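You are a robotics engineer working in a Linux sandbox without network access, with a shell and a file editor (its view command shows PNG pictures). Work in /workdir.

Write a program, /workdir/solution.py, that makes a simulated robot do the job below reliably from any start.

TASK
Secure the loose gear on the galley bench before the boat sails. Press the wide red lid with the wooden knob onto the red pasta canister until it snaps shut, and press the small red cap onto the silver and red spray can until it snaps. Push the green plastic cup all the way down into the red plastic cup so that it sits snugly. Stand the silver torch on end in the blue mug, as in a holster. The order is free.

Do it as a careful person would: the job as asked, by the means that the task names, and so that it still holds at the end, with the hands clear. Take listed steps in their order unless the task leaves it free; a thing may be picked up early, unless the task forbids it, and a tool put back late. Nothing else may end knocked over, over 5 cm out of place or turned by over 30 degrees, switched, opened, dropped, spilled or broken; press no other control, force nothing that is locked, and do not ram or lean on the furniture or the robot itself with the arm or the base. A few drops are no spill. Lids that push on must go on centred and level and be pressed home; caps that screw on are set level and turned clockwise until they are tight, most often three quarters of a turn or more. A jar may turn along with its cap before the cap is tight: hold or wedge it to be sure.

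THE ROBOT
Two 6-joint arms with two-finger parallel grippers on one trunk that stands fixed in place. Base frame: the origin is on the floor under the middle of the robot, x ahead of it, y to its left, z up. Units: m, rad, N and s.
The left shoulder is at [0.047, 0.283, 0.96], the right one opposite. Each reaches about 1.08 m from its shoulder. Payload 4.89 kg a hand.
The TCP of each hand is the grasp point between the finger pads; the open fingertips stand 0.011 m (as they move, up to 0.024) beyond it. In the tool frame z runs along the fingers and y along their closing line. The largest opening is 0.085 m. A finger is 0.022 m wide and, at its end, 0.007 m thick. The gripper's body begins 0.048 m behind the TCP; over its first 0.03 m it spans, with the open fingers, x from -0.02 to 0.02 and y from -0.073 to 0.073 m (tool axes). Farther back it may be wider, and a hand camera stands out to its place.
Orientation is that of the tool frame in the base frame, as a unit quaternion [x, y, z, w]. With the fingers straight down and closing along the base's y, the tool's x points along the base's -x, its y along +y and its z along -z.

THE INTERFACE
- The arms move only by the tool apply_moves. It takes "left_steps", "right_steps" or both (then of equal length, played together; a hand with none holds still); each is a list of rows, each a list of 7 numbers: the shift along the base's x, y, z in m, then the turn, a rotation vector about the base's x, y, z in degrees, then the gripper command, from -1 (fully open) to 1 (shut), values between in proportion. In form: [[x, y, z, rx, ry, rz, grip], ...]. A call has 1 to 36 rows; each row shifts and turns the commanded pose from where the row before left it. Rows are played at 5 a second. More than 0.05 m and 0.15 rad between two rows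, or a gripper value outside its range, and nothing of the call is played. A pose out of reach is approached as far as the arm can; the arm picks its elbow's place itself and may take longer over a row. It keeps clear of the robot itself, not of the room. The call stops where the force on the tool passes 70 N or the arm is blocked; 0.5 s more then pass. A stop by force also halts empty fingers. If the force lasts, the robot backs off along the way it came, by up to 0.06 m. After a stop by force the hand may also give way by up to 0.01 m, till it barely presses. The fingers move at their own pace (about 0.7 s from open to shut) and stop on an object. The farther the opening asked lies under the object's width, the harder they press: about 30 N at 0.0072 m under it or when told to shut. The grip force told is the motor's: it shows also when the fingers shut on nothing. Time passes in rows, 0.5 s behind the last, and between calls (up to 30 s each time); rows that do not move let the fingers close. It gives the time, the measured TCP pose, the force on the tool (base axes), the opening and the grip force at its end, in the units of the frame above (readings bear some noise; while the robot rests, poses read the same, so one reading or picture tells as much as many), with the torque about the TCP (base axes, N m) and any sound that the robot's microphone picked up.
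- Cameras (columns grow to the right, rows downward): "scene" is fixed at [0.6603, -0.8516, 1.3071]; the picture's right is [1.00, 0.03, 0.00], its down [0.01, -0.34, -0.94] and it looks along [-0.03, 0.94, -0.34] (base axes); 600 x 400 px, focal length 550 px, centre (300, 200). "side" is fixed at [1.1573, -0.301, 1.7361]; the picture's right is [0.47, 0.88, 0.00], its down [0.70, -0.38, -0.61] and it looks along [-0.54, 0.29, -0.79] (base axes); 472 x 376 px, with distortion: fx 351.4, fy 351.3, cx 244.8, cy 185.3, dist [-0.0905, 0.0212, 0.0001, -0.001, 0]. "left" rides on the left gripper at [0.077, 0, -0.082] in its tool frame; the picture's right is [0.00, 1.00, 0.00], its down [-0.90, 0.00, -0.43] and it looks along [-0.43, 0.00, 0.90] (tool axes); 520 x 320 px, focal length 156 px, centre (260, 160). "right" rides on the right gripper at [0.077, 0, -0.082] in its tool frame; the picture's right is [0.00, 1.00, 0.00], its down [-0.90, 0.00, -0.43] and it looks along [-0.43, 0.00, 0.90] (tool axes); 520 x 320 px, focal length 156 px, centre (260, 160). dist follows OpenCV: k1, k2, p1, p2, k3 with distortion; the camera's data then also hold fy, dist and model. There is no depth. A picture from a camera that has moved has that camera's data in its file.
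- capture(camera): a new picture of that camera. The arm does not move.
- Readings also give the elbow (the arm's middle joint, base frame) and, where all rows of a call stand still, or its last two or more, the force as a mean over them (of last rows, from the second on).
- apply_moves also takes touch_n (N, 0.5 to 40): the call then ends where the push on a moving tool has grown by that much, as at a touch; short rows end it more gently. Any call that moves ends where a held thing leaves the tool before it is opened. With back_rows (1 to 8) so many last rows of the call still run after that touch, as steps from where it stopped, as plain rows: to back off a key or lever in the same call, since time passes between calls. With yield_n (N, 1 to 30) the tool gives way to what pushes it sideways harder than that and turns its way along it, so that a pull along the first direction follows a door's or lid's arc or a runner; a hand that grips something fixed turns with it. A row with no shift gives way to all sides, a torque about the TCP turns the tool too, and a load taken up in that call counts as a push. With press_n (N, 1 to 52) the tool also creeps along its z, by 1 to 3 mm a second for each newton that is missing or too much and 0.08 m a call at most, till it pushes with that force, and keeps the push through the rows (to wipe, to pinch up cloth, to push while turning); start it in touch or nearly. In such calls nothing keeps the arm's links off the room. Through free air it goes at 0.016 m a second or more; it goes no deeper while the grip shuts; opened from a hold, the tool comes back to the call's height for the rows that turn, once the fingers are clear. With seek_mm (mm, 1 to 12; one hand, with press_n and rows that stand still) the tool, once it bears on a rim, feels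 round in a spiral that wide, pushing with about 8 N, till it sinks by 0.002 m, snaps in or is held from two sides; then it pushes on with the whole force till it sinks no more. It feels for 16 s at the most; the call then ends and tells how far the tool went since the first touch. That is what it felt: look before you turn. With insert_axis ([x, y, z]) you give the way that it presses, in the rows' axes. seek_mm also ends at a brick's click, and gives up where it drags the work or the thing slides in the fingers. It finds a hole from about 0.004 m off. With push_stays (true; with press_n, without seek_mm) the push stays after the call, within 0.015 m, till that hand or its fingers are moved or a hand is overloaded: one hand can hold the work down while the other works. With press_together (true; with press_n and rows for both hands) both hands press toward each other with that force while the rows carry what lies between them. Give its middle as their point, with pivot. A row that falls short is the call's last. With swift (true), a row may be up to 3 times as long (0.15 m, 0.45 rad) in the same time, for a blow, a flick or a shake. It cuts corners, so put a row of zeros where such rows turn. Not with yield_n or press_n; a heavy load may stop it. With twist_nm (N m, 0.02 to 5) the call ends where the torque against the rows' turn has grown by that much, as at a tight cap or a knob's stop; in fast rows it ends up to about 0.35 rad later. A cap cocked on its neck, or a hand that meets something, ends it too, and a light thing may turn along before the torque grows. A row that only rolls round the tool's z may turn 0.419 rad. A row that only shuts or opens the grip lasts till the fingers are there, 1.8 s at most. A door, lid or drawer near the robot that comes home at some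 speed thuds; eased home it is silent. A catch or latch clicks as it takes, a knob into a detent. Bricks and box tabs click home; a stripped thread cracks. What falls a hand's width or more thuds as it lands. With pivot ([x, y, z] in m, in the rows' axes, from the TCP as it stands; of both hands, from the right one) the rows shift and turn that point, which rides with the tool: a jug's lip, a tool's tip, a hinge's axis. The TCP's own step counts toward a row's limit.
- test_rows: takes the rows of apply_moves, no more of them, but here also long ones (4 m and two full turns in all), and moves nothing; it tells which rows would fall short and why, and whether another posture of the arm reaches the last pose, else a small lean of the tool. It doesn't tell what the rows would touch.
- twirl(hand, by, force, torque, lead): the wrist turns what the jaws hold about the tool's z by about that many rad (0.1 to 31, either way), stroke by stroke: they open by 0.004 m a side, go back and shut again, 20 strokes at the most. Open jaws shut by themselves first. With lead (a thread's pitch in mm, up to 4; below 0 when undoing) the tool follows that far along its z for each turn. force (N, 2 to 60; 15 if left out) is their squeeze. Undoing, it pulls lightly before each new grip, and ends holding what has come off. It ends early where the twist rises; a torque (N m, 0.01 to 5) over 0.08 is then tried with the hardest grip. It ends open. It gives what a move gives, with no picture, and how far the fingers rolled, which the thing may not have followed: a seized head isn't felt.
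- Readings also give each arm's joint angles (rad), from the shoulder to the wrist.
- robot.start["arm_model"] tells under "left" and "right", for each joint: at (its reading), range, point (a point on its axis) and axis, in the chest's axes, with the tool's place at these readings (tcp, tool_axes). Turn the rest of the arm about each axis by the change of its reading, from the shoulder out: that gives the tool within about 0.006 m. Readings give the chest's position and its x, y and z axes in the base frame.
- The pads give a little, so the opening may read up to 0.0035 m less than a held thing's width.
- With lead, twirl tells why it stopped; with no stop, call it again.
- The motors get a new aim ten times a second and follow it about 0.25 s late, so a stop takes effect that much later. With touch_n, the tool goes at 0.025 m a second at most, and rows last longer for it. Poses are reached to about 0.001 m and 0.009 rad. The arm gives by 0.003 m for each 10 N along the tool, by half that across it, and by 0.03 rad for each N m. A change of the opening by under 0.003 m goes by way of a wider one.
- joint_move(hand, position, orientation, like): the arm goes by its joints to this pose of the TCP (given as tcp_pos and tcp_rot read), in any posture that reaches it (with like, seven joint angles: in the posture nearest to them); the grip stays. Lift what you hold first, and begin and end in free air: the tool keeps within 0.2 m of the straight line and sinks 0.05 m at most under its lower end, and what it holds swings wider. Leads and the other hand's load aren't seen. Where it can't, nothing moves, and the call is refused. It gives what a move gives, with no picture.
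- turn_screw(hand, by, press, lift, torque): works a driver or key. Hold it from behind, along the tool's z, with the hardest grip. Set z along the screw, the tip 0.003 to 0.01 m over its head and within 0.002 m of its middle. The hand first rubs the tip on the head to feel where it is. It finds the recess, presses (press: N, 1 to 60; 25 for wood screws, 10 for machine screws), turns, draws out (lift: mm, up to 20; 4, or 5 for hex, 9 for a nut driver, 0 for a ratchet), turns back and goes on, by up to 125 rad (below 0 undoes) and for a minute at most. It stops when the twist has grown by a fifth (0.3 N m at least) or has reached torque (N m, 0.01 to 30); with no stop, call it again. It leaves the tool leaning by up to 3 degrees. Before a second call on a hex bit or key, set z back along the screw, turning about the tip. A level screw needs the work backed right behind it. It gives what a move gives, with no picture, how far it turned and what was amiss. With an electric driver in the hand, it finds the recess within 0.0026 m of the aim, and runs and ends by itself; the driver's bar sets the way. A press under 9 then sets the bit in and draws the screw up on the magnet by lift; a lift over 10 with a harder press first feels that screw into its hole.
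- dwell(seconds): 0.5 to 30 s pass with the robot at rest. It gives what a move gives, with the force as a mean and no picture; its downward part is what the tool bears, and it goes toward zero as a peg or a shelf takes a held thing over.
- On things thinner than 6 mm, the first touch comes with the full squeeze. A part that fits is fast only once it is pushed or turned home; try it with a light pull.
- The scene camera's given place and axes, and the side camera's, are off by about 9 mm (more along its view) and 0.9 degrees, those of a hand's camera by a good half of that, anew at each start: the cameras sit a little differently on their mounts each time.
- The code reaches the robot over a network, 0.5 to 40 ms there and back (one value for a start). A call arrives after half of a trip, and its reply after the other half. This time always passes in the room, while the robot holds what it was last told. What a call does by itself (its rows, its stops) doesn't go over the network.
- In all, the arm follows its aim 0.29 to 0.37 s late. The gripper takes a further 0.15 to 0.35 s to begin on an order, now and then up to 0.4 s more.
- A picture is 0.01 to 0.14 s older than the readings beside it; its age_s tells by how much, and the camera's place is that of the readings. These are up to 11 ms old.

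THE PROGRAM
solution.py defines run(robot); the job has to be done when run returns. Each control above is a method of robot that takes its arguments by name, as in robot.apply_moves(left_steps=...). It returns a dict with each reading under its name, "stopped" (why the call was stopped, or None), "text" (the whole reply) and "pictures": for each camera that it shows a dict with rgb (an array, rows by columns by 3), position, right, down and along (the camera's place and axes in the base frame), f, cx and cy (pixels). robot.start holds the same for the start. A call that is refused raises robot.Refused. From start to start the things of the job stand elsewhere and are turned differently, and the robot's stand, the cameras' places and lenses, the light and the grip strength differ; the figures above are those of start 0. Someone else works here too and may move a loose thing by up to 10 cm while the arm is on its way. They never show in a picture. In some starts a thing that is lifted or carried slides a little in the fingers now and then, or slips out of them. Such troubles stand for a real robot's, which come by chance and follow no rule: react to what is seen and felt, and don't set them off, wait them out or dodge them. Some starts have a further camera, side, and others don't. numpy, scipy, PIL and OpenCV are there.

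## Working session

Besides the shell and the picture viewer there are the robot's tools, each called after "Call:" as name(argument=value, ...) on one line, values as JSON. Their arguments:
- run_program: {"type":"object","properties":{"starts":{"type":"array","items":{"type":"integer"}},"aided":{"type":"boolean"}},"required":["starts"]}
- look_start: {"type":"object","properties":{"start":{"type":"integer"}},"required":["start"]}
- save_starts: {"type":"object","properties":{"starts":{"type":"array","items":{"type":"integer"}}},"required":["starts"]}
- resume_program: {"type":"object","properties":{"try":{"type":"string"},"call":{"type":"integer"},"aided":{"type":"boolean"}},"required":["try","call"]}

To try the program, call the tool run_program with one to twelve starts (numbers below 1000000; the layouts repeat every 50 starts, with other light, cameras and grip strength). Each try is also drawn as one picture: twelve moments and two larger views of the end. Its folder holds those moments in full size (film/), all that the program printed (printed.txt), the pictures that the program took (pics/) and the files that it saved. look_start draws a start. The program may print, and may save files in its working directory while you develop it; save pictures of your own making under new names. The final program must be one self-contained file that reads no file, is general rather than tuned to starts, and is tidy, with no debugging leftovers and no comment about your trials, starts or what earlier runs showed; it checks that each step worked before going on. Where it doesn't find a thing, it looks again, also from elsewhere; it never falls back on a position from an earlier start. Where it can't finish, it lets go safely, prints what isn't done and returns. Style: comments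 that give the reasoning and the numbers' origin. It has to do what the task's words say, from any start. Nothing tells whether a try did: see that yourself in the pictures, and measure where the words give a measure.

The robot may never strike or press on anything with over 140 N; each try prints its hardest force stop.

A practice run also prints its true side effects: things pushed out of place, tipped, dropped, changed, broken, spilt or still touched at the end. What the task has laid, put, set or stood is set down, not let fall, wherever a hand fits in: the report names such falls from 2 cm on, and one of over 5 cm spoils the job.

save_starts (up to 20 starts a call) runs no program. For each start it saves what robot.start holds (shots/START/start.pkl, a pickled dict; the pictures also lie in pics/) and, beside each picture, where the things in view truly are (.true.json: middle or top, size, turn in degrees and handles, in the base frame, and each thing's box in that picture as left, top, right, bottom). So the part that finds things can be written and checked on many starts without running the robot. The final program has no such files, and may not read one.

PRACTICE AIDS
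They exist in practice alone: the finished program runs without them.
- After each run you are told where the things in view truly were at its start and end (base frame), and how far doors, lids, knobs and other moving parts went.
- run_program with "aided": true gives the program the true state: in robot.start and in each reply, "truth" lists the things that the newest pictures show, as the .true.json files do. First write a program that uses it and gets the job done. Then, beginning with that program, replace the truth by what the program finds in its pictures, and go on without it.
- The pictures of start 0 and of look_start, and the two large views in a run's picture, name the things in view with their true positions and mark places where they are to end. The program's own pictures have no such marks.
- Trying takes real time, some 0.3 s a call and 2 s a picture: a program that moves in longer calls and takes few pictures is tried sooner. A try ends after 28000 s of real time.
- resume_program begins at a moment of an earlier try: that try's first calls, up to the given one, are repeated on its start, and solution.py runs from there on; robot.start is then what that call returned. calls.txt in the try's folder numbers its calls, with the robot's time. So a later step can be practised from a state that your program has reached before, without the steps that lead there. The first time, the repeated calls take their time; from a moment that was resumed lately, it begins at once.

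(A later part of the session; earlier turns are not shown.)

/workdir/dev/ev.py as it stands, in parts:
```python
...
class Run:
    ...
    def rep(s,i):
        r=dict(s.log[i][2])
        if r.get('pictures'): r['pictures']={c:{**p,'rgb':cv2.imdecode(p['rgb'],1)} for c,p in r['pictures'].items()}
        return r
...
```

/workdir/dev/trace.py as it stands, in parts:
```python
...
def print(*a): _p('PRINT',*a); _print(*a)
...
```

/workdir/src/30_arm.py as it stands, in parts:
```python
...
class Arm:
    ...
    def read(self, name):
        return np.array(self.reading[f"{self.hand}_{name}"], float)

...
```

```bash
cd /workdir && cat dev/trace.py dev/ev.py show.py dev/layouts.py /tmp/t3.py
```

```text
# ======== development only ========
import pickle as _pk, time as _tm, traceback as _tb, functools as _ft
np.set_printoptions(precision=1,suppress=True,linewidth=200)
class _Log:
    def __init__(s,robot):
        s.r=robot; s.start=robot.start; s.Refused=robot.Refused; s.log=[('start',{},s.pack(robot.start))]; s.truth=[]; s.clock=0
    def pack(s,rep):
        rep=dict(rep)
        if rep.get('pictures'): rep['pictures']={c:{**p,'rgb':cv2.imencode('.png',p['rgb'])[1]} for c,p in rep['pictures'].items() if c in HANDS}
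        return rep
    def __getattr__(s,name):
        def f(**kw):
            rep=getattr(s.r,name)(**kw); s.log.append((name,kw,s.pack(rep)))
            if 'clock' in rep: s.clock=rep['clock']
            if name=='capture': s.truth=rep.get('truth') or []
            if name=='apply_moves' and (rep['stopped'] or rep.get('heard') or 'touch_n' in kw and kw['touch_n']!=4):
                h='left' if 'left_steps' in kw else 'right'
                _p('move',h,kw.get('touch_n'),'z %.4f'%rep[h+'_tcp_pos'][2],'F',rep[h+'_wrist_force'],'w',rep[h+'_gripper_width'],str(rep['stopped'])[:60],rep.get('heard',''))
            return rep
        return f
_R=None; _OUT=[]
def _p(*a): _OUT.append('%3d %5.1f '%(len(_R.log)-1,_R.clock)+' '.join(map(str,a)))
def _true(kind,near):
    best=None
    for t in _R.truth:
        n=t['name']
        ok={LID:n=='lid' and max(t['size'])>.1 and t['size'][0]<.12,CAP:n=='lid' and abs(t['size'][0]-.066)<.003,CAN:n=='penetrating oil can',CANISTER:n=='canister',TORCH:n=='torch',MUG:n=='mug blue',RED_CUP:n=='plastic cup',GREEN_CUP:n=='plastic cup'}[kind]
        if ok:
            c=np.array(t['centre'] if 'centre' in t else t['top'])
            if best is None or np.linalg.norm(c-near)<np.linalg.norm(best[0]-near): best=c,t.get('tilt')
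    return best
def _err(th):
    t=_true(th.kind,th.middle)
    return '%s at %s'%(th.kind.name,(th.middle*1000).round())+(' err %s tilt %.1f/%s'%((th.middle-t[0])*1000,np.degrees(np.arccos(min(th.axis[2],1))),t[1]) if t else '')
def _wrap(name,after):
    f=getattr(Galley,name)
    def g(self,*a,**k):
        r=f(self,*a,**k); after(self,r,*a); return r
    setattr(Galley,name,g)
_fit=fit; _LAST=[0]
def fit(*a,**k):
    r=_fit(*a,**k); _LAST.append(r[0][1] if r else 0); return r
_best=best_of
def best_of(c,*a,**k):
    r=_best(c,*a,**k); _p('  best_of',r[0] and _err(r[0]),r[0] and r[0].axis,'%.2f'%r[1]); return r
_wrap('survey',lambda s,r:_p('cams',*[a.camera.error*1000 for a in s.arms]))
_wrap('confirm',lambda s,r,k,v:_p('confirm',_err(s.things[k]),'n',len(v.shows(s.things[k])[0]),'sup %.2f'%_LAST[-2]))
_wrap('measure_load',lambda s,r,j,a,v:_p('load',_err(a.load),'held',a.held.foot*1000,'sup %.2f'%_LAST[-1],'w',a.opening))
_wrap('choose',lambda s,r,j:_p('choose',r[0].hand,r[1][:3]*1000,np.degrees(r[1][3:])))
_wrap('take',lambda s,r,j:_p('took',r.held.foot*1000,'w',r.opening,'f',r.read('grasp_force')))
_wrap('inspect',lambda s,r,j,a:_p('inspect',r,j.kind in s.things and (_err(s.things[j.kind]),(s.things[j.kind].foot-s.things[j.target].at(j.seat))*1000),'sup %.2f'%_LAST[-1]))
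_STATE={}
def _st(s,v,a): _STATE[len(_R.log)-1]=dict(hand=a.hand,err=a.camera.error.copy(),opening=a.opening,held=a.held and a.held.kind.name,things=[(t.kind.name,t.foot,t.axis) for t in v.things])
_wrap('look',_st)
_print=print
def print(*a): _p('PRINT',*a); _print(*a)
_run=run
def run(robot):
    global _R
    _R=_Log(robot); t=_tm.process_time()
    try: _run(_R)
    except Exception: _p(_tb.format_exc()); _print(_tb.format_exc())
    finally:
        _p('cpu %.0f'%(_tm.process_time()-t))
        _pk.dump((_R.log,_STATE),open('log.pkl','wb')); open('trace.txt','w').write('\n'.join(_OUT)+'\n')
import sys,glob,pickle,time,copy,warnings,numpy as np
exec(''.join(open(f).read() for f in sorted(glob.glob('/workdir/src/*.py'))))
np.set_printoptions(precision=2,suppress=True,linewidth=200)
sys.path.insert(0,'/workdir/dev'); import vis0
K=dict(green=GREEN_CUP,canister=CANISTER,lid=LID,mug=MUG,red=RED_CUP,cap=CAP,can=CAN,torch=TORCH)
def truth_things(T): return {k:laid(TORCH,p,p[2]+np.pi) if k=='torch' else Thing(K[k],np.append(p[:2],BENCH),UP) for k,p in T.items()}
def load(d):
    V0,T=vis0.load(d); L=pickle.load(open(d+'/log.pkl','rb')); M={}; things=[]
    def mk(e):
        h=e['cam'];r=e['read']
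        if h not in M: M[h]=Camera(e['pic'],np.array(r[h+'_tcp_pos']),Rotation.from_quat(r[h+'_tcp_rot']).as_matrix())
        v=View(M[h],e['pic'],r[h+'_gripper_width'],things); v.tag=e['tag']; v.hand=h; v.rgb=e['pic']['rgb']; return v
    return [mk(e) for e in L],truth_things(T),M
def draw(v,things,sc=2,mask=False):
    im=v.rgb[:,:,::-1].copy()
    if mask: im[v.clear()==0,0]=150
    im=cv2.resize(im,None,fx=sc,fy=sc,interpolation=cv2.INTER_CUBIC)
    for t in things:
        P,uv,out=v.shows(t)
        for u in uv[::2]: cv2.circle(im,tuple(np.round((u+.5)*sc-.5).astype(int)),1,(0,255,0),-1)
    return im
class Run:
    def __init__(s,d):
        d=sorted(glob.glob('/workdir/runs/'+d+'*'))[-1]; s.log=pickle.load(open(d+'/log.pkl','rb')); s.state={}
        if isinstance(s.log,tuple): s.log,s.state=s.log
        r=s.rep(0); s.cams={h:Camera(r['pictures'][h],np.array(r[h+'_tcp_pos']),Rotation.from_quat(r[h+'_tcp_rot']).as_matrix()) for h in HANDS}
        if s.state:
            for st in s.state.values(): s.cams[st['hand']].error=st['err'].copy()
    def rep(s,i):
        r=dict(s.log[i][2])
        if r.get('pictures'): r['pictures']={c:{**p,'rgb':cv2.imdecode(p['rgb'],1)} for c,p in r['pictures'].items()}
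        return r
    def view(s,i):
        h=s.log[i][1]['camera']; pic=s.rep(i)['pictures'][h]; j=i
        while s.log[j][0]=='capture': j-=1
        names={k.name:k for k in KINDS}; st=s.state.get(i,{})
        v=View(s.cams[h],pic,s.log[j][2][h+'_gripper_width'],[Thing(names[n],f,a) for n,f,a in st.get('things',[])]); v.rgb=pic['rgb']; v.truth=s.log[i][2].get('truth'); v.hand=h
        v.get=lambda k:[t for t in v.things if t.kind is k][0]
        return v
exec(open('/workdir/dev/ev.py').read())
ims=[]
for a in sys.argv[1:]:
    d,calls=a.split(':'); R=Run(d)
    for c in calls.split(','):
        v=R.view(int(c)); im=draw(v,v.things,1.6); cv2.putText(im,d+':'+c,(5,20),0,.6,(255,255,0),2); ims.append(im)
if len(ims)%2 and len(ims)>1: ims.append(ims[0]*0)
cv2.imwrite('/workdir/v/c.png',np.vstack([np.hstack(ims[i:i+2]) for i in range(0,len(ims),2)]))
import json
def layout(n):
    T={}
    for f in glob.glob('/workdir/shots/%d/pics/*.true.json'%n):
        j=json.load(open(f)); tr=j if isinstance(j,list) else [v for v in j.values() if isinstance(v,list)][0]
        vis0.things(tr,T)
    cups=T.pop('cups',[])
    for p in cups:
        if 'red' in T and np.linalg.norm(p[:2]-T['red'][:2])>0.02: T['green']=p
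    return truth_things(T)
class FakeRobot:
    def __init__(s,n): s.start=pickle.load(open('/workdir/shots/%d/start.pkl'%n,'rb'))
exec(open('/workdir/dev/ev.py').read()); exec(open('/workdir/dev/layouts.py').read())
for n in range(50):
    T=layout(n); g=Galley(FakeRobot(n)); g.things={t.kind:t for t in T.values()}; line='%2d '%n; t0=time.time()
    for job in JOBS:
        if job.kind not in g.things or job.target not in g.things: line+='| missing %-24s'%job.kind.name; continue
        try:
            arm,pose=g.choose(job); th=g.things.pop(job.kind); arm.held=in_tool(th,pose); seat=g.things[job.target].at(job.seat)
            P=placings(arm.held,seat,YAWS); c=g.placing_costs(job,arm,arm.held,P); q=P[c.argmin()]
            r=route(arm.hand,raised(pose,0.02),raised(q,job.target.height-job.seat+.025),lambda p:strain(arm.hand,p,job.width,g.things.values(),None,arm.held))
            arm.held=None; c0=g.costs(arm,pose[None],job.opening)[0]
            line+='| %s %4d %3d %.1f >%4d %3d %.1f %s '%(arm.hand[0],*np.degrees(pose[3:]),c0,*np.degrees(q[3:]),c.min(),'NOROUTE' if r is None else '%d:%.2f'%(len(r),r[1][2]))
            g.things[job.kind]=Thing(job.kind,seat,UP)
        except Trouble as e: line+='| %-32s'%'TROUBLE'
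    print(line,'%.1fs'%(time.time()-t0))
```

```bash
cd /workdir && cat runs/010_start3/trace.txt; ls runs/010_start3; nproc
```

```text
 22  57.3   best_of green cup at [873. 219. 910.] err [ 0.4  0.2 -1. ] tilt 0.0/0 [0. 0. 1.] 0.76
 22  57.3   best_of pasta canister at [ 834. -161.  928.] err [ 0.1 -0.6  0.5] tilt 0.0/0 [0. 0. 1.] 0.72
 22  57.3   best_of canister lid at [ 690. -361.  882.] err [-0.4 -1.  -0.5] tilt 0.0/0 [0. 0. 1.] 0.89
 22  57.3   best_of blue mug at [ 666. -189.  899.] err [-1.5 -0.1 35. ] tilt 0.0/None [0. 0. 1.] 0.64
 22  57.3   best_of red cup at [813. -28. 910.] err [ 0.1 -0.5  0. ] tilt 0.0/0 [0. 0. 1.] 0.74
 22  57.3   best_of spray can cap at [710. 380. 883.] [0. 0. 1.] 0.85
 22  57.3   best_of spray can at [610. 397. 940.] err [-0.1  0.1 -0.5] tilt 0.0/0 [0. 0. 1.] 0.63
 22  57.3   best_of torch at [653. 151. 879.] err [-1.7  0.7 -3. ] tilt 93.4/0 [-1.   0.2 -0.1] 0.69
 22  57.3 cams [ 0.3 -2.7 -6.7  6.5  6.3  6.4] [ 1.2  0.6  1.1 -2.3 -6.  -1.8]
 22  57.3 choose right [ 691.4 -361.3  911.3] [350.   -7.5]
 25  96.3 confirm canister lid at [ 690. -361.  882.] err [-0.1 -0.7 -0.5] tilt 0.0/0 n 151 sup 0.98
 27  99.7 confirm canister lid at [ 690. -361.  882.] err [-0.1 -0.5 -0.5] tilt 0.0/0 n 127 sup 0.70
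 29 102.0 confirm canister lid at [ 690. -361.  882.] err [-0.2 -0.5 -0.5] tilt 0.0/0 n 122 sup 0.64
 32 106.8 took [-4.4  0.  51.3] w 0.0209 f 19.9
 34 112.2 load canister lid at [ 782. -247. 1084.] err [-0.8 -0.2  2.6] tilt 0.6/0 held [-4.9 -0.3 49.1] sup 0.96 w 0.0209
 34 112.2 confirm pasta canister at [ 834. -160.  928.] err [-0.2 -0.5  0.5] tilt 0.0/0 n 159 sup 0.85
 36 115.2 load canister lid at [ 835. -161. 1045.] err [-0.6 -0.4  2. ] tilt 0.4/1 held [-4.8 -0.3 48.8] sup 0.92 w 0.0209
 36 115.2 confirm pasta canister at [ 834. -160.  928.] err [-0.2 -0.5  0.5] tilt 0.0/0 n 16 sup 0.94
 41 124.1 move right 15 z 1.0327 F [-0.3, -0.2, 0.4] w 0.0209 stopped in row 12 (right hand): the force on the tool change snap
 47 131.6 inspect True ('canister lid at [ 833. -160. 1005.] err [ 0.2 -0.9  1.9] tilt 0.4/0', array([-0.5,  0.5,  1.9])) sup 0.92
 47 131.6 choose left [709.5 380.  886. ] [130.    7.5]
 51 146.0 confirm spray can cap at [709. 380. 883.] err [-0.5  0.1  0. ] tilt 0.0/0 n 94 sup 0.95
 53 149.4 confirm spray can cap at [709. 380. 883.] err [-0.6  0.2  0. ] tilt 0.0/0 n 96 sup 0.92
 55 152.7 confirm spray can cap at [710. 380. 883.] err [-0.4  0.1  0. ] tilt 0.0/0 n 92 sup 0.87
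 58 157.7 took [ 2.8  0.  25. ] w 0.0656 f 19.3
 61 170.0 load spray can cap at [ 524.  349. 1070.] err [-0.6  1.3  1.1] tilt 3.3/0 held [ 5.2 -0.6 23.4] sup 0.95 w 0.0656
 61 170.0 confirm spray can at [610. 397. 940.] err [-0.2  0.1 -0.5] tilt 0.0/0 n 227 sup 0.80
 63 172.8 load spray can cap at [ 608.  395. 1068.] err [-0.6  1.2  1.3] tilt 0.9/3 held [ 4.6 -0.9 23.8] sup 1.00 w 0.0656
 63 172.8 confirm spray can at [610. 397. 940.] err [-0.5  0.2 -0.5] tilt 0.0/0 n 170 sup 0.73
 66 180.4 move left 22 z 1.0097 F [-1.5, -2.3, 10.5] w 0.0652 None snap
 72 188.7 inspect True ('spray can cap at [ 610.  397. 1014.] err [-0.5 -0.2  1.1] tilt 2.2/0', array([1.6, 0.3, 1.2])) sup 0.86
 72 188.7 choose left [873.4 219.2 952. ] [ 0. 15.]
 75 196.0 confirm green cup at [873. 219. 910.] err [-0.1  0.4 -1. ] tilt 0.0/0 n 160 sup 0.88
 77 199.3 confirm green cup at [873. 219. 910.] err [-0.   0.4 -1. ] tilt 0.0/0 n 162 sup 0.85
 79 202.2 confirm green cup at [873. 219. 910.] err [-0.1  0.3 -1. ] tilt 0.0/0 n 143 sup 0.64
 82 207.2 took [22.8  0.  88.7] w 0.0727 f 19.6
 84 210.7 load green cup at [ 864.   61. 1037.] err [-0.7  0.8  0.5] tilt 1.2/1 held [23.7  0.7 86.9] sup 1.00 w 0.0727
 84 210.7 confirm red cup at [813. -26. 910.] err [-0.2  0.6  0. ] tilt 0.0/0 n 164 sup 0.85
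 86 214.0 load green cup at [ 810.  -27. 1035.] err [-1.6  0.8  1. ] tilt 0.7/1 held [24.9  0.8 86.1] sup 1.00 w 0.0727
 86 214.0 confirm red cup at [813. -27. 910.] err [-0.3  0.5 -0. ] tilt 0.0/0 n 128 sup 0.84
 91 225.7 move left 15 z 0.9932 F [2.0, 0.8, 11.8] w 0.0727 None 
 97 234.4 inspect True ('green cup at [812. -28. 955.] err [-1.1 -0.3  0.9] tilt 1.3/0', array([-2. , -2. ,  0.4])) sup 0.87
 97 234.4 choose left [624.4 155.9 888.6] [349.8  30. ]
100 240.3 confirm torch at [652. 150. 879.] err [-2.7 -0.1 -3. ] tilt 93.4/0 n 151 sup 0.74
102 243.6 confirm torch at [652. 150. 879.] err [-2.6  0.1 -3. ] tilt 93.4/0 n 153 sup 0.72
104 246.9 confirm torch at [653. 150. 879.] err [-2.4  0.2 -3. ] tilt 93.4/0 n 163 sup 0.62
106 250.2 took [-94.7  -0.   59.5] w 0.0295 f 19.9
109 259.2 load torch at [ 716. -275. 1090.] err [ 0.3 -1.6  6.6] tilt 1.2/94 held [-91.1  -0.1  58.1] sup 0.56 w 0.0295
109 259.2 PRINT Trying again: the blue mug is not where it was.
111 261.6 PRINT Trying again: the left arm has no clear way.
113 263.5 PRINT Trying again: the left arm has no clear way.
115 265.3 PRINT Not done: stand the torch in the mug.
116 272.4 cpu 46
calls.txt
film
film.png
log.pkl
pics
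printed.txt
solution.py
trace.txt
2
```

View /workdir/start0/pics/000_scene.png

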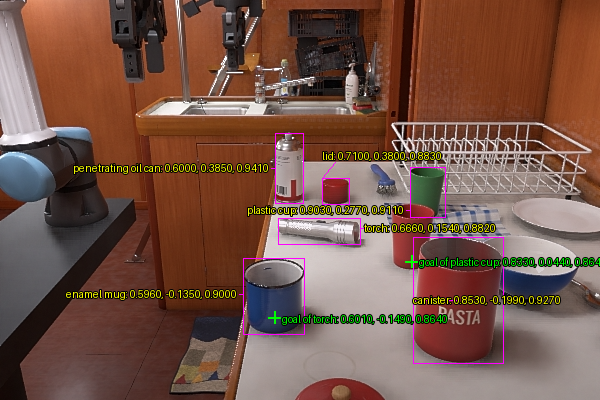

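```bash
cd /workdir && sed -n 86,96p runs/010_start3/calls.txt | cut -c1-220; cat > solution.py <<'E'
import numpy as np
def run(robot):
    def tr(tag):
        r=robot.capture(camera='side') if 'side' in (robot.start.get('pictures') or {'side':1}) else robot.capture(camera='scene')
        print(tag,[(t['name'],t.get('centre'),t.get('tilt')) for t in r['truth'] if 'cup' in t['name']])
    def mv(dz,n,g=1,**k):
        r=robot.apply_moves(left_steps=[[0,0,dz/n,0,0,0,g]]*n+([] if k else [[0,0,0,0,0,0,g]]*4),**k)
        print('mv',dz,k,r['left_tcp_pos'],r['left_wrist_force'],r['left_gripper_width'],r['stopped'],r.get('heard')); return r
    tr('pushed')
    mv(0.004,4); tr('4 up')
    mv(0.008,8); tr('12 up')
    mv(0.012,8); tr('24 up')
    mv(-0.03,30,touch_n=10); tr('down')
    mv(-0.012,12); tr('down more')
    mv(0.02,10); tr('up 20')
E
```

```text
86 214.0 s capture
87 215.7 s apply_moves
88 217.1 s apply_moves
89 218.5 s apply_moves
90 222.3 s apply_moves
91 225.7 s apply_moves
92 227.5 s apply_moves
93 229.1 s apply_moves
94 231.5 s apply_moves
95 231.5 s capture
96 234.4 s apply_moves
```

Call:
resume_program(try="010_start3", call=91, aided=true)

```text
start 3: the program ran to its end; ended at 246 s after 13 calls; force stops 0; side effects: spare beaker was pushed out of place; beaker is still touched; picture: runs/011_start3/film.png
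truly, at the start (base frame, m): canister middle [0.834, -0.16, 0.927], turned -169.0 degrees; penetrating oil can middle [0.61, 0.397, 0.941], turned 4.0 degrees; plastic cup middle [0.873, 0.219, 0.911], turned 19.0 degrees; spare beaker top [0.813, -0.027, 0.864], turned -96.0 degrees; torch middle [0.655, 0.15, 0.882], turned -10.0 degrees; mug blue top [0.667, -0.189, 0.864], turned 31.0 degrees; enamel mug middle [0.68, -0.181, 0.9], turned 31.0 degrees; lid middle [0.69, -0.36, 0.882], turned -90.0 degrees; plastic cup middle [0.813, -0.027, 0.91], turned -96.0 degrees; lid middle [0.71, 0.38, 0.883], turned -90.0 degrees
truly, at the end (base frame, m): canister middle [0.833, -0.159, 0.927], turned -169.0 degrees; penetrating oil can middle [0.611, 0.396, 0.941], turned 6.0 degrees; plastic cup middle [0.812, -0.029, 0.967], turned -7.0 degrees; spare beaker top [0.811, -0.029, 0.877], turned -91.0 degrees; torch middle [0.655, 0.15, 0.882], turned -10.0 degrees; mug blue top [0.667, -0.189, 0.864], turned 31.0 degrees; plastic cup middle [0.812, -0.029, 0.923], turned -91.0 degrees; lid middle [0.833, -0.159, 1.003], turned -169.0 degrees; cereal bowl middle [1.0, -0.06, 0.894], turned -90.0 degrees; enamel mug middle [0.68, -0.181, 0.9], turned 31.0 degrees; teaspoon middle [1.095, -0.05, 0.867], turned -85.0 degrees; dish cloth middle [0.94, 0.231, 0.862]; funnel middle [1.115, -0.23, 0.922], turned -90.0 degrees
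truly, parts that move: top drawer unit drawer slides from 0 (shut) to 475 (open) mm: 0 at the start, 0 to 0 on the way, 0 at the end; kitchen scale tare button slides from 0 (shut) to 2 (open) mm: -0 at the start, -0 to -0 on the way, -0 at the end; second drawer unit drawer slides from 0 (shut) to 475 (open) mm: 0 at the start, 0 to 0 on the way, 0 at the end; third drawer unit drawer slides from 0 (shut) to 475 (open) mm: 0 at the start, 0 to 0 on the way, 0 at the end
pushed [('plastic cup', [0.813, -0.029, 0.954], 0), ('plastic cup', [0.813, -0.029, 0.91], 0)]
mv 0.004 {} [0.8114, -0.0277, 0.9931] [1.1, -0.9, 4.1] 0.0725 None None
4 up [('plastic cup', [0.812, -0.028, 0.954], 1), ('plastic cup', [0.813, -0.028, 0.91], 0)]
mv 0.008 {} [0.8108, -0.0277, 0.9975] [-0.6, -1.2, -1.1] 0.0725 None None
12 up [('plastic cup', [0.812, -0.028, 0.959], 0), ('plastic cup', [0.812, -0.028, 0.915], 0)]
mv 0.012 {} [0.8101, -0.0277, 1.0087] [0.2, -0.9, -1.0] 0.0725 None None
24 up [('plastic cup', [0.811, -0.028, 0.97], 0), ('plastic cup', [0.811, -0.028, 0.926], 0)]
mv -0.03 {'touch_n': 10} [0.8118, -0.0279, 0.9929] [-0.4, 1.0, 0.1] 0.0725 stopped in row 25 (left hand): the force on the tool changed by as much as was asked; the commanded pose now lies on the row's line, as far along as the tool got None
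down [('plastic cup', [0.812, -0.028, 0.954], 0), ('plastic cup', [0.813, -0.028, 0.91], 0)]
mv -0.012 {} [0.8103, -0.0277, 0.9864] [1.1, 0.4, 8.6] 0.0725 None None
down more [('plastic cup', [0.812, -0.028, 0.954], 0), ('plastic cup', [0.812, -0.028, 0.91], 0)]
mv 0.02 {} [0.8112, -0.0278, 0.9995] [1.1, -0.2, -0.9] 0.0721 None None
up 20 [('plastic cup', [0.812, -0.029, 0.967], 1), ('plastic cup', [0.812, -0.029, 0.923], 1)]
```

```bash
cd /workdir && cat > solution.py <<'E'
import numpy as np
def run(robot):
    def tr(tag):
        r=robot.capture(camera='side')
        print(tag,[(t['centre'][2]) for t in r['truth'] if 'cup' in t['name']])
        return [(t['centre'][2]) for t in r['truth'] if 'cup' in t['name']]
    def mv(dz,n,g=1,**k):
        r=robot.apply_moves(left_steps=[[0,0,dz/n,0,0,0,g]]*n+([] if k else [[0,0,0,0,0,0,g]]*8),**k)
        print('mv',round(dz,4),k,r['left_tcp_pos'][2],r['left_wrist_force'],r['stopped'] and 'stop',r.get('heard')); return r
    tr('before')
    z=robot.start['left_tcp_pos'][2]; print(z)
    up=0.012; mv(0.007,7); base=0.012
    for extra in (-0.002,-0.001,0,0.001,0.002,0.003,0.004,0.005):
        mv(-0.012-extra,12); tr('down %s'%extra)
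        mv(0.012+extra,8); h=tr('  up')
        if min(h)>0.913: break
    mv(-0.012,12)
E
```

```text
(no output)
```

Call:
resume_program(try="010_start3", call=90, aided=true)

```text
start 3: the program ran to its end; ended at 247 s after 11 calls; force stops 0; side effects: beaker is still touched; picture: runs/012_start3/film.png
truly, at the start (base frame, m): canister middle [0.834, -0.16, 0.927], turned -169.0 degrees; penetrating oil can middle [0.61, 0.397, 0.941], turned 4.0 degrees; plastic cup middle [0.873, 0.219, 0.911], turned 19.0 degrees; spare beaker top [0.813, -0.027, 0.864], turned -96.0 degrees; torch middle [0.655, 0.15, 0.882], turned -10.0 degrees; mug blue top [0.667, -0.189, 0.864], turned 31.0 degrees; enamel mug middle [0.68, -0.181, 0.9], turned 31.0 degrees; lid middle [0.69, -0.36, 0.882], turned -90.0 degrees; plastic cup middle [0.813, -0.027, 0.91], turned -96.0 degrees; lid middle [0.71, 0.38, 0.883], turned -90.0 degrees
truly, at the end (base frame, m): canister middle [0.833, -0.159, 0.927], turned -169.0 degrees; penetrating oil can middle [0.611, 0.396, 0.941], turned 6.0 degrees; plastic cup middle [0.812, -0.028, 0.955], turned -11.0 degrees; spare beaker top [0.813, -0.029, 0.864], turned -93.0 degrees; torch middle [0.655, 0.15, 0.882], turned -10.0 degrees; mug blue top [0.667, -0.189, 0.864], turned 31.0 degrees; plastic cup middle [0.813, -0.028, 0.91], turned -93.0 degrees; lid middle [0.833, -0.159, 1.003], turned -169.0 degrees; cereal bowl middle [1.0, -0.06, 0.894], turned -90.0 degrees; enamel mug middle [0.68, -0.181, 0.9], turned 31.0 degrees; teaspoon middle [1.095, -0.05, 0.867], turned -85.0 degrees; dish cloth middle [0.94, 0.231, 0.862]; funnel middle [1.115, -0.23, 0.922], turned -90.0 degrees
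truly, parts that move: top drawer unit drawer slides from 0 (shut) to 475 (open) mm: 0 at the start, 0 to 0 on the way, 0 at the end; kitchen scale tare button slides from 0 (shut) to 2 (open) mm: -0 at the start, -0 to -0 on the way, -0 at the end; second drawer unit drawer slides from 0 (shut) to 475 (open) mm: 0 at the start, 0 to 0 on the way, 0 at the end; third drawer unit drawer slides from 0 (shut) to 475 (open) mm: 0 at the start, 0 to 0 on the way, 0 at the end
before [0.959, 0.91]
0.9993
mv 0.007 {} 1.0061 [0.1, 0.0, -0.1] None None
mv -0.01 {} 0.9961 [0.1, -0.5, -0.7] None None
down -0.002 [0.955, 0.91]
mv 0.01 {} 1.0064 [0.2, -0.9, -0.6] None None
  up [0.966, 0.91]
mv -0.011 {} 0.9951 [-0.1, 0.5, 1.9] None None
down -0.001 [0.954, 0.91]
mv 0.011 {} 1.0071 [-0.7, -0.1, -0.4] None None
  up [0.966, 0.922]
mv -0.012 {} 0.9953 [0.1, -0.3, 0.6] None None
```

```bash
cd /workdir && ls runs && wc -l src/*.py solution.py && timeout 500 python3 /tmp/t3.py 2>&1 | cut -d'|' -f1,5 | paste - - 
```

```text
004_start3
005_start3
006_start3
007_start3
008_start4
009_start10
009_start18
009_start35
009_start5
010_start3
011_start3
012_start3
   52 src/00_head.py
  122 src/10_things.py
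  328 src/20_vision.py
  168 src/30_arm.py
  122 src/40_plan.py
  352 src/50_galley.py
   17 solution.py
 1161 total
 0 | r  158 -45 0.0 >   0  48 0.2 4:1.11  1.4s	 1 | r  151 -45 0.0 >   0  48 0.2 4:1.11  2.0s
 2 | l   96 -45 0.0 >   0  48 0.2 4:1.11  2.8s	 3 | r  170 -45 0.0 >   0  48 0.2 4:1.11  2.7s
 4 | missing torch                    2.3s	 5 | r  130 -45 0.0 >  50  48 0.2 4:1.11  3.4s
 6 | l   42 -45 0.0 >   0  48 0.2 4:1.11  1.7s	 7 | r   75 -14 0.1 >  90  78 2.0 4:1.10  2.8s
 8 | r    0  29 0.0 > 230 -63 0.5 5:1.10  1.8s	 9 | r   11  29 0.0 >   0 -63 0.4 5:1.10  1.8s
10 | l   58 -22 0.4 > 330  70 0.6 4:1.10  1.6s	11 | l  -87 -45 0.0 >   0  48 0.2 4:1.11  3.0s
12 | l  -78 -45 0.0 >   0  48 0.2 4:1.11  0.8s	13 | l   -4 -45 0.0 >   0  48 0.2 4:1.11  1.7s
14 | r   84  14 1.2 > 300 -78 0.9 4:1.10  2.4s	15 | l  348  29 0.0 >  40 -63 0.4 4:1.10  2.2s
16 | r   54 -29 0.0 > 340  63 0.4 NOROUTE  2.1s	17 | l  -42 -22 1.4 > 330  70 0.6 4:1.10  1.6s
18 | l  -65 -37 0.0 >   0  55 0.3 4:1.11  3.3s	19 | r  113 -45 0.0 >   0  48 0.2 4:1.11  1.5s
20 | l  -32 -45 0.0 >   0  48 0.2 NOROUTE  2.9s	21 | r   72 -14 1.2 > 280  78 1.9 4:1.10  2.5s
22 | l -140 -37 0.0 >   0  55 0.3 4:1.11  2.6s	23 | l   65 -29 0.0 > 320  63 0.4 4:1.10  2.0s
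24 | r   91 -14 2.4 > 100  78 1.9 4:1.10  1.5s	25 | r  328  14 0.6 > 310 -78 0.8 4:1.10  2.1s
26 | r   51 -37 0.0 > 100  55 0.3 4:1.11  2.9s	27 | missing torch                    1.6s
28 | r    1  29 0.0 >  70 -63 0.4 4:1.10  1.4s	29 | l  -88 -45 0.0 >   0  48 0.2 4:1.11  3.0s
30 | r  148 -45 0.0 >  90  48 0.2 4:1.11  1.3s	31 | l  108 -45 0.0 >   0  48 0.2 4:1.11  2.4s
32 | r   58   0 0.9 > 300 -93 2.7 NOROUTE  0.9s	33 | r  291  29 0.0 > 300 -63 0.4 4:1.10  2.0s
34 | r  111 -45 0.0 > 100  48 0.2 4:1.11  2.0s	35 | l   92 -22 1.5 > 330  70 0.6 4:1.10  0.7s
36 | r  143 -45 0.0 >  90  48 0.2 4:1.11  1.2s	37 | r  172 -45 0.0 >  90  48 0.2 4:1.11  2.5s
38 | l    9 -52 0.3 >   0  40 0.2 5:1.08  2.9s	39 | l  -63 -37 0.0 >   0  55 0.3 4:1.11  2.7s
40 | r  299  14 0.8 > 310 -78 0.8 4:1.10  3.2s	41 | l -107 -45 0.0 >   0  48 0.2 4:1.11  2.1s
42 | l   18 -22 0.0 >   0  70 0.6 4:1.10  2.2s	43 | l -104 -29 0.1 >   0  63 0.4 4:1.10  2.6s
44 | r   91   0 1.9 > 310 -93 2.6 4:1.07  2.5s	45 | l   92 -45 0.0 >   0  48 0.2 4:1.11  1.9s
46 | l   93 -22 0.0 > 340  70 0.6 4:1.10  2.9s	47 | l -105 -45 0.0 >   0  48 0.2 4:1.11  2.3s
48 | l   54 -52 0.0 >   0  40 0.2 4:1.11  1.8s	49 | l  -16 -37 0.0 >   0  55 0.3 5:1.11  0.9s
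```

```bash
cd /workdir && cat > /tmp/v1.py <<'E'
exec(open('/workdir/dev/ev.py').read())
R=Run('010')
ims=[R.rep(i)['pictures'][R.log[i][1]['camera']]['rgb'][:,:,::-1] for i in (104,109,61,34)]
ims=[cv2.resize(i,None,fx=1.4,fy=1.4) for i in ims]
cv2.imwrite('v/c.png',np.vstack([np.hstack(ims[:2]),np.hstack(ims[2:])]))
E
python3 /tmp/v1.py
```

```text
(no output)
```

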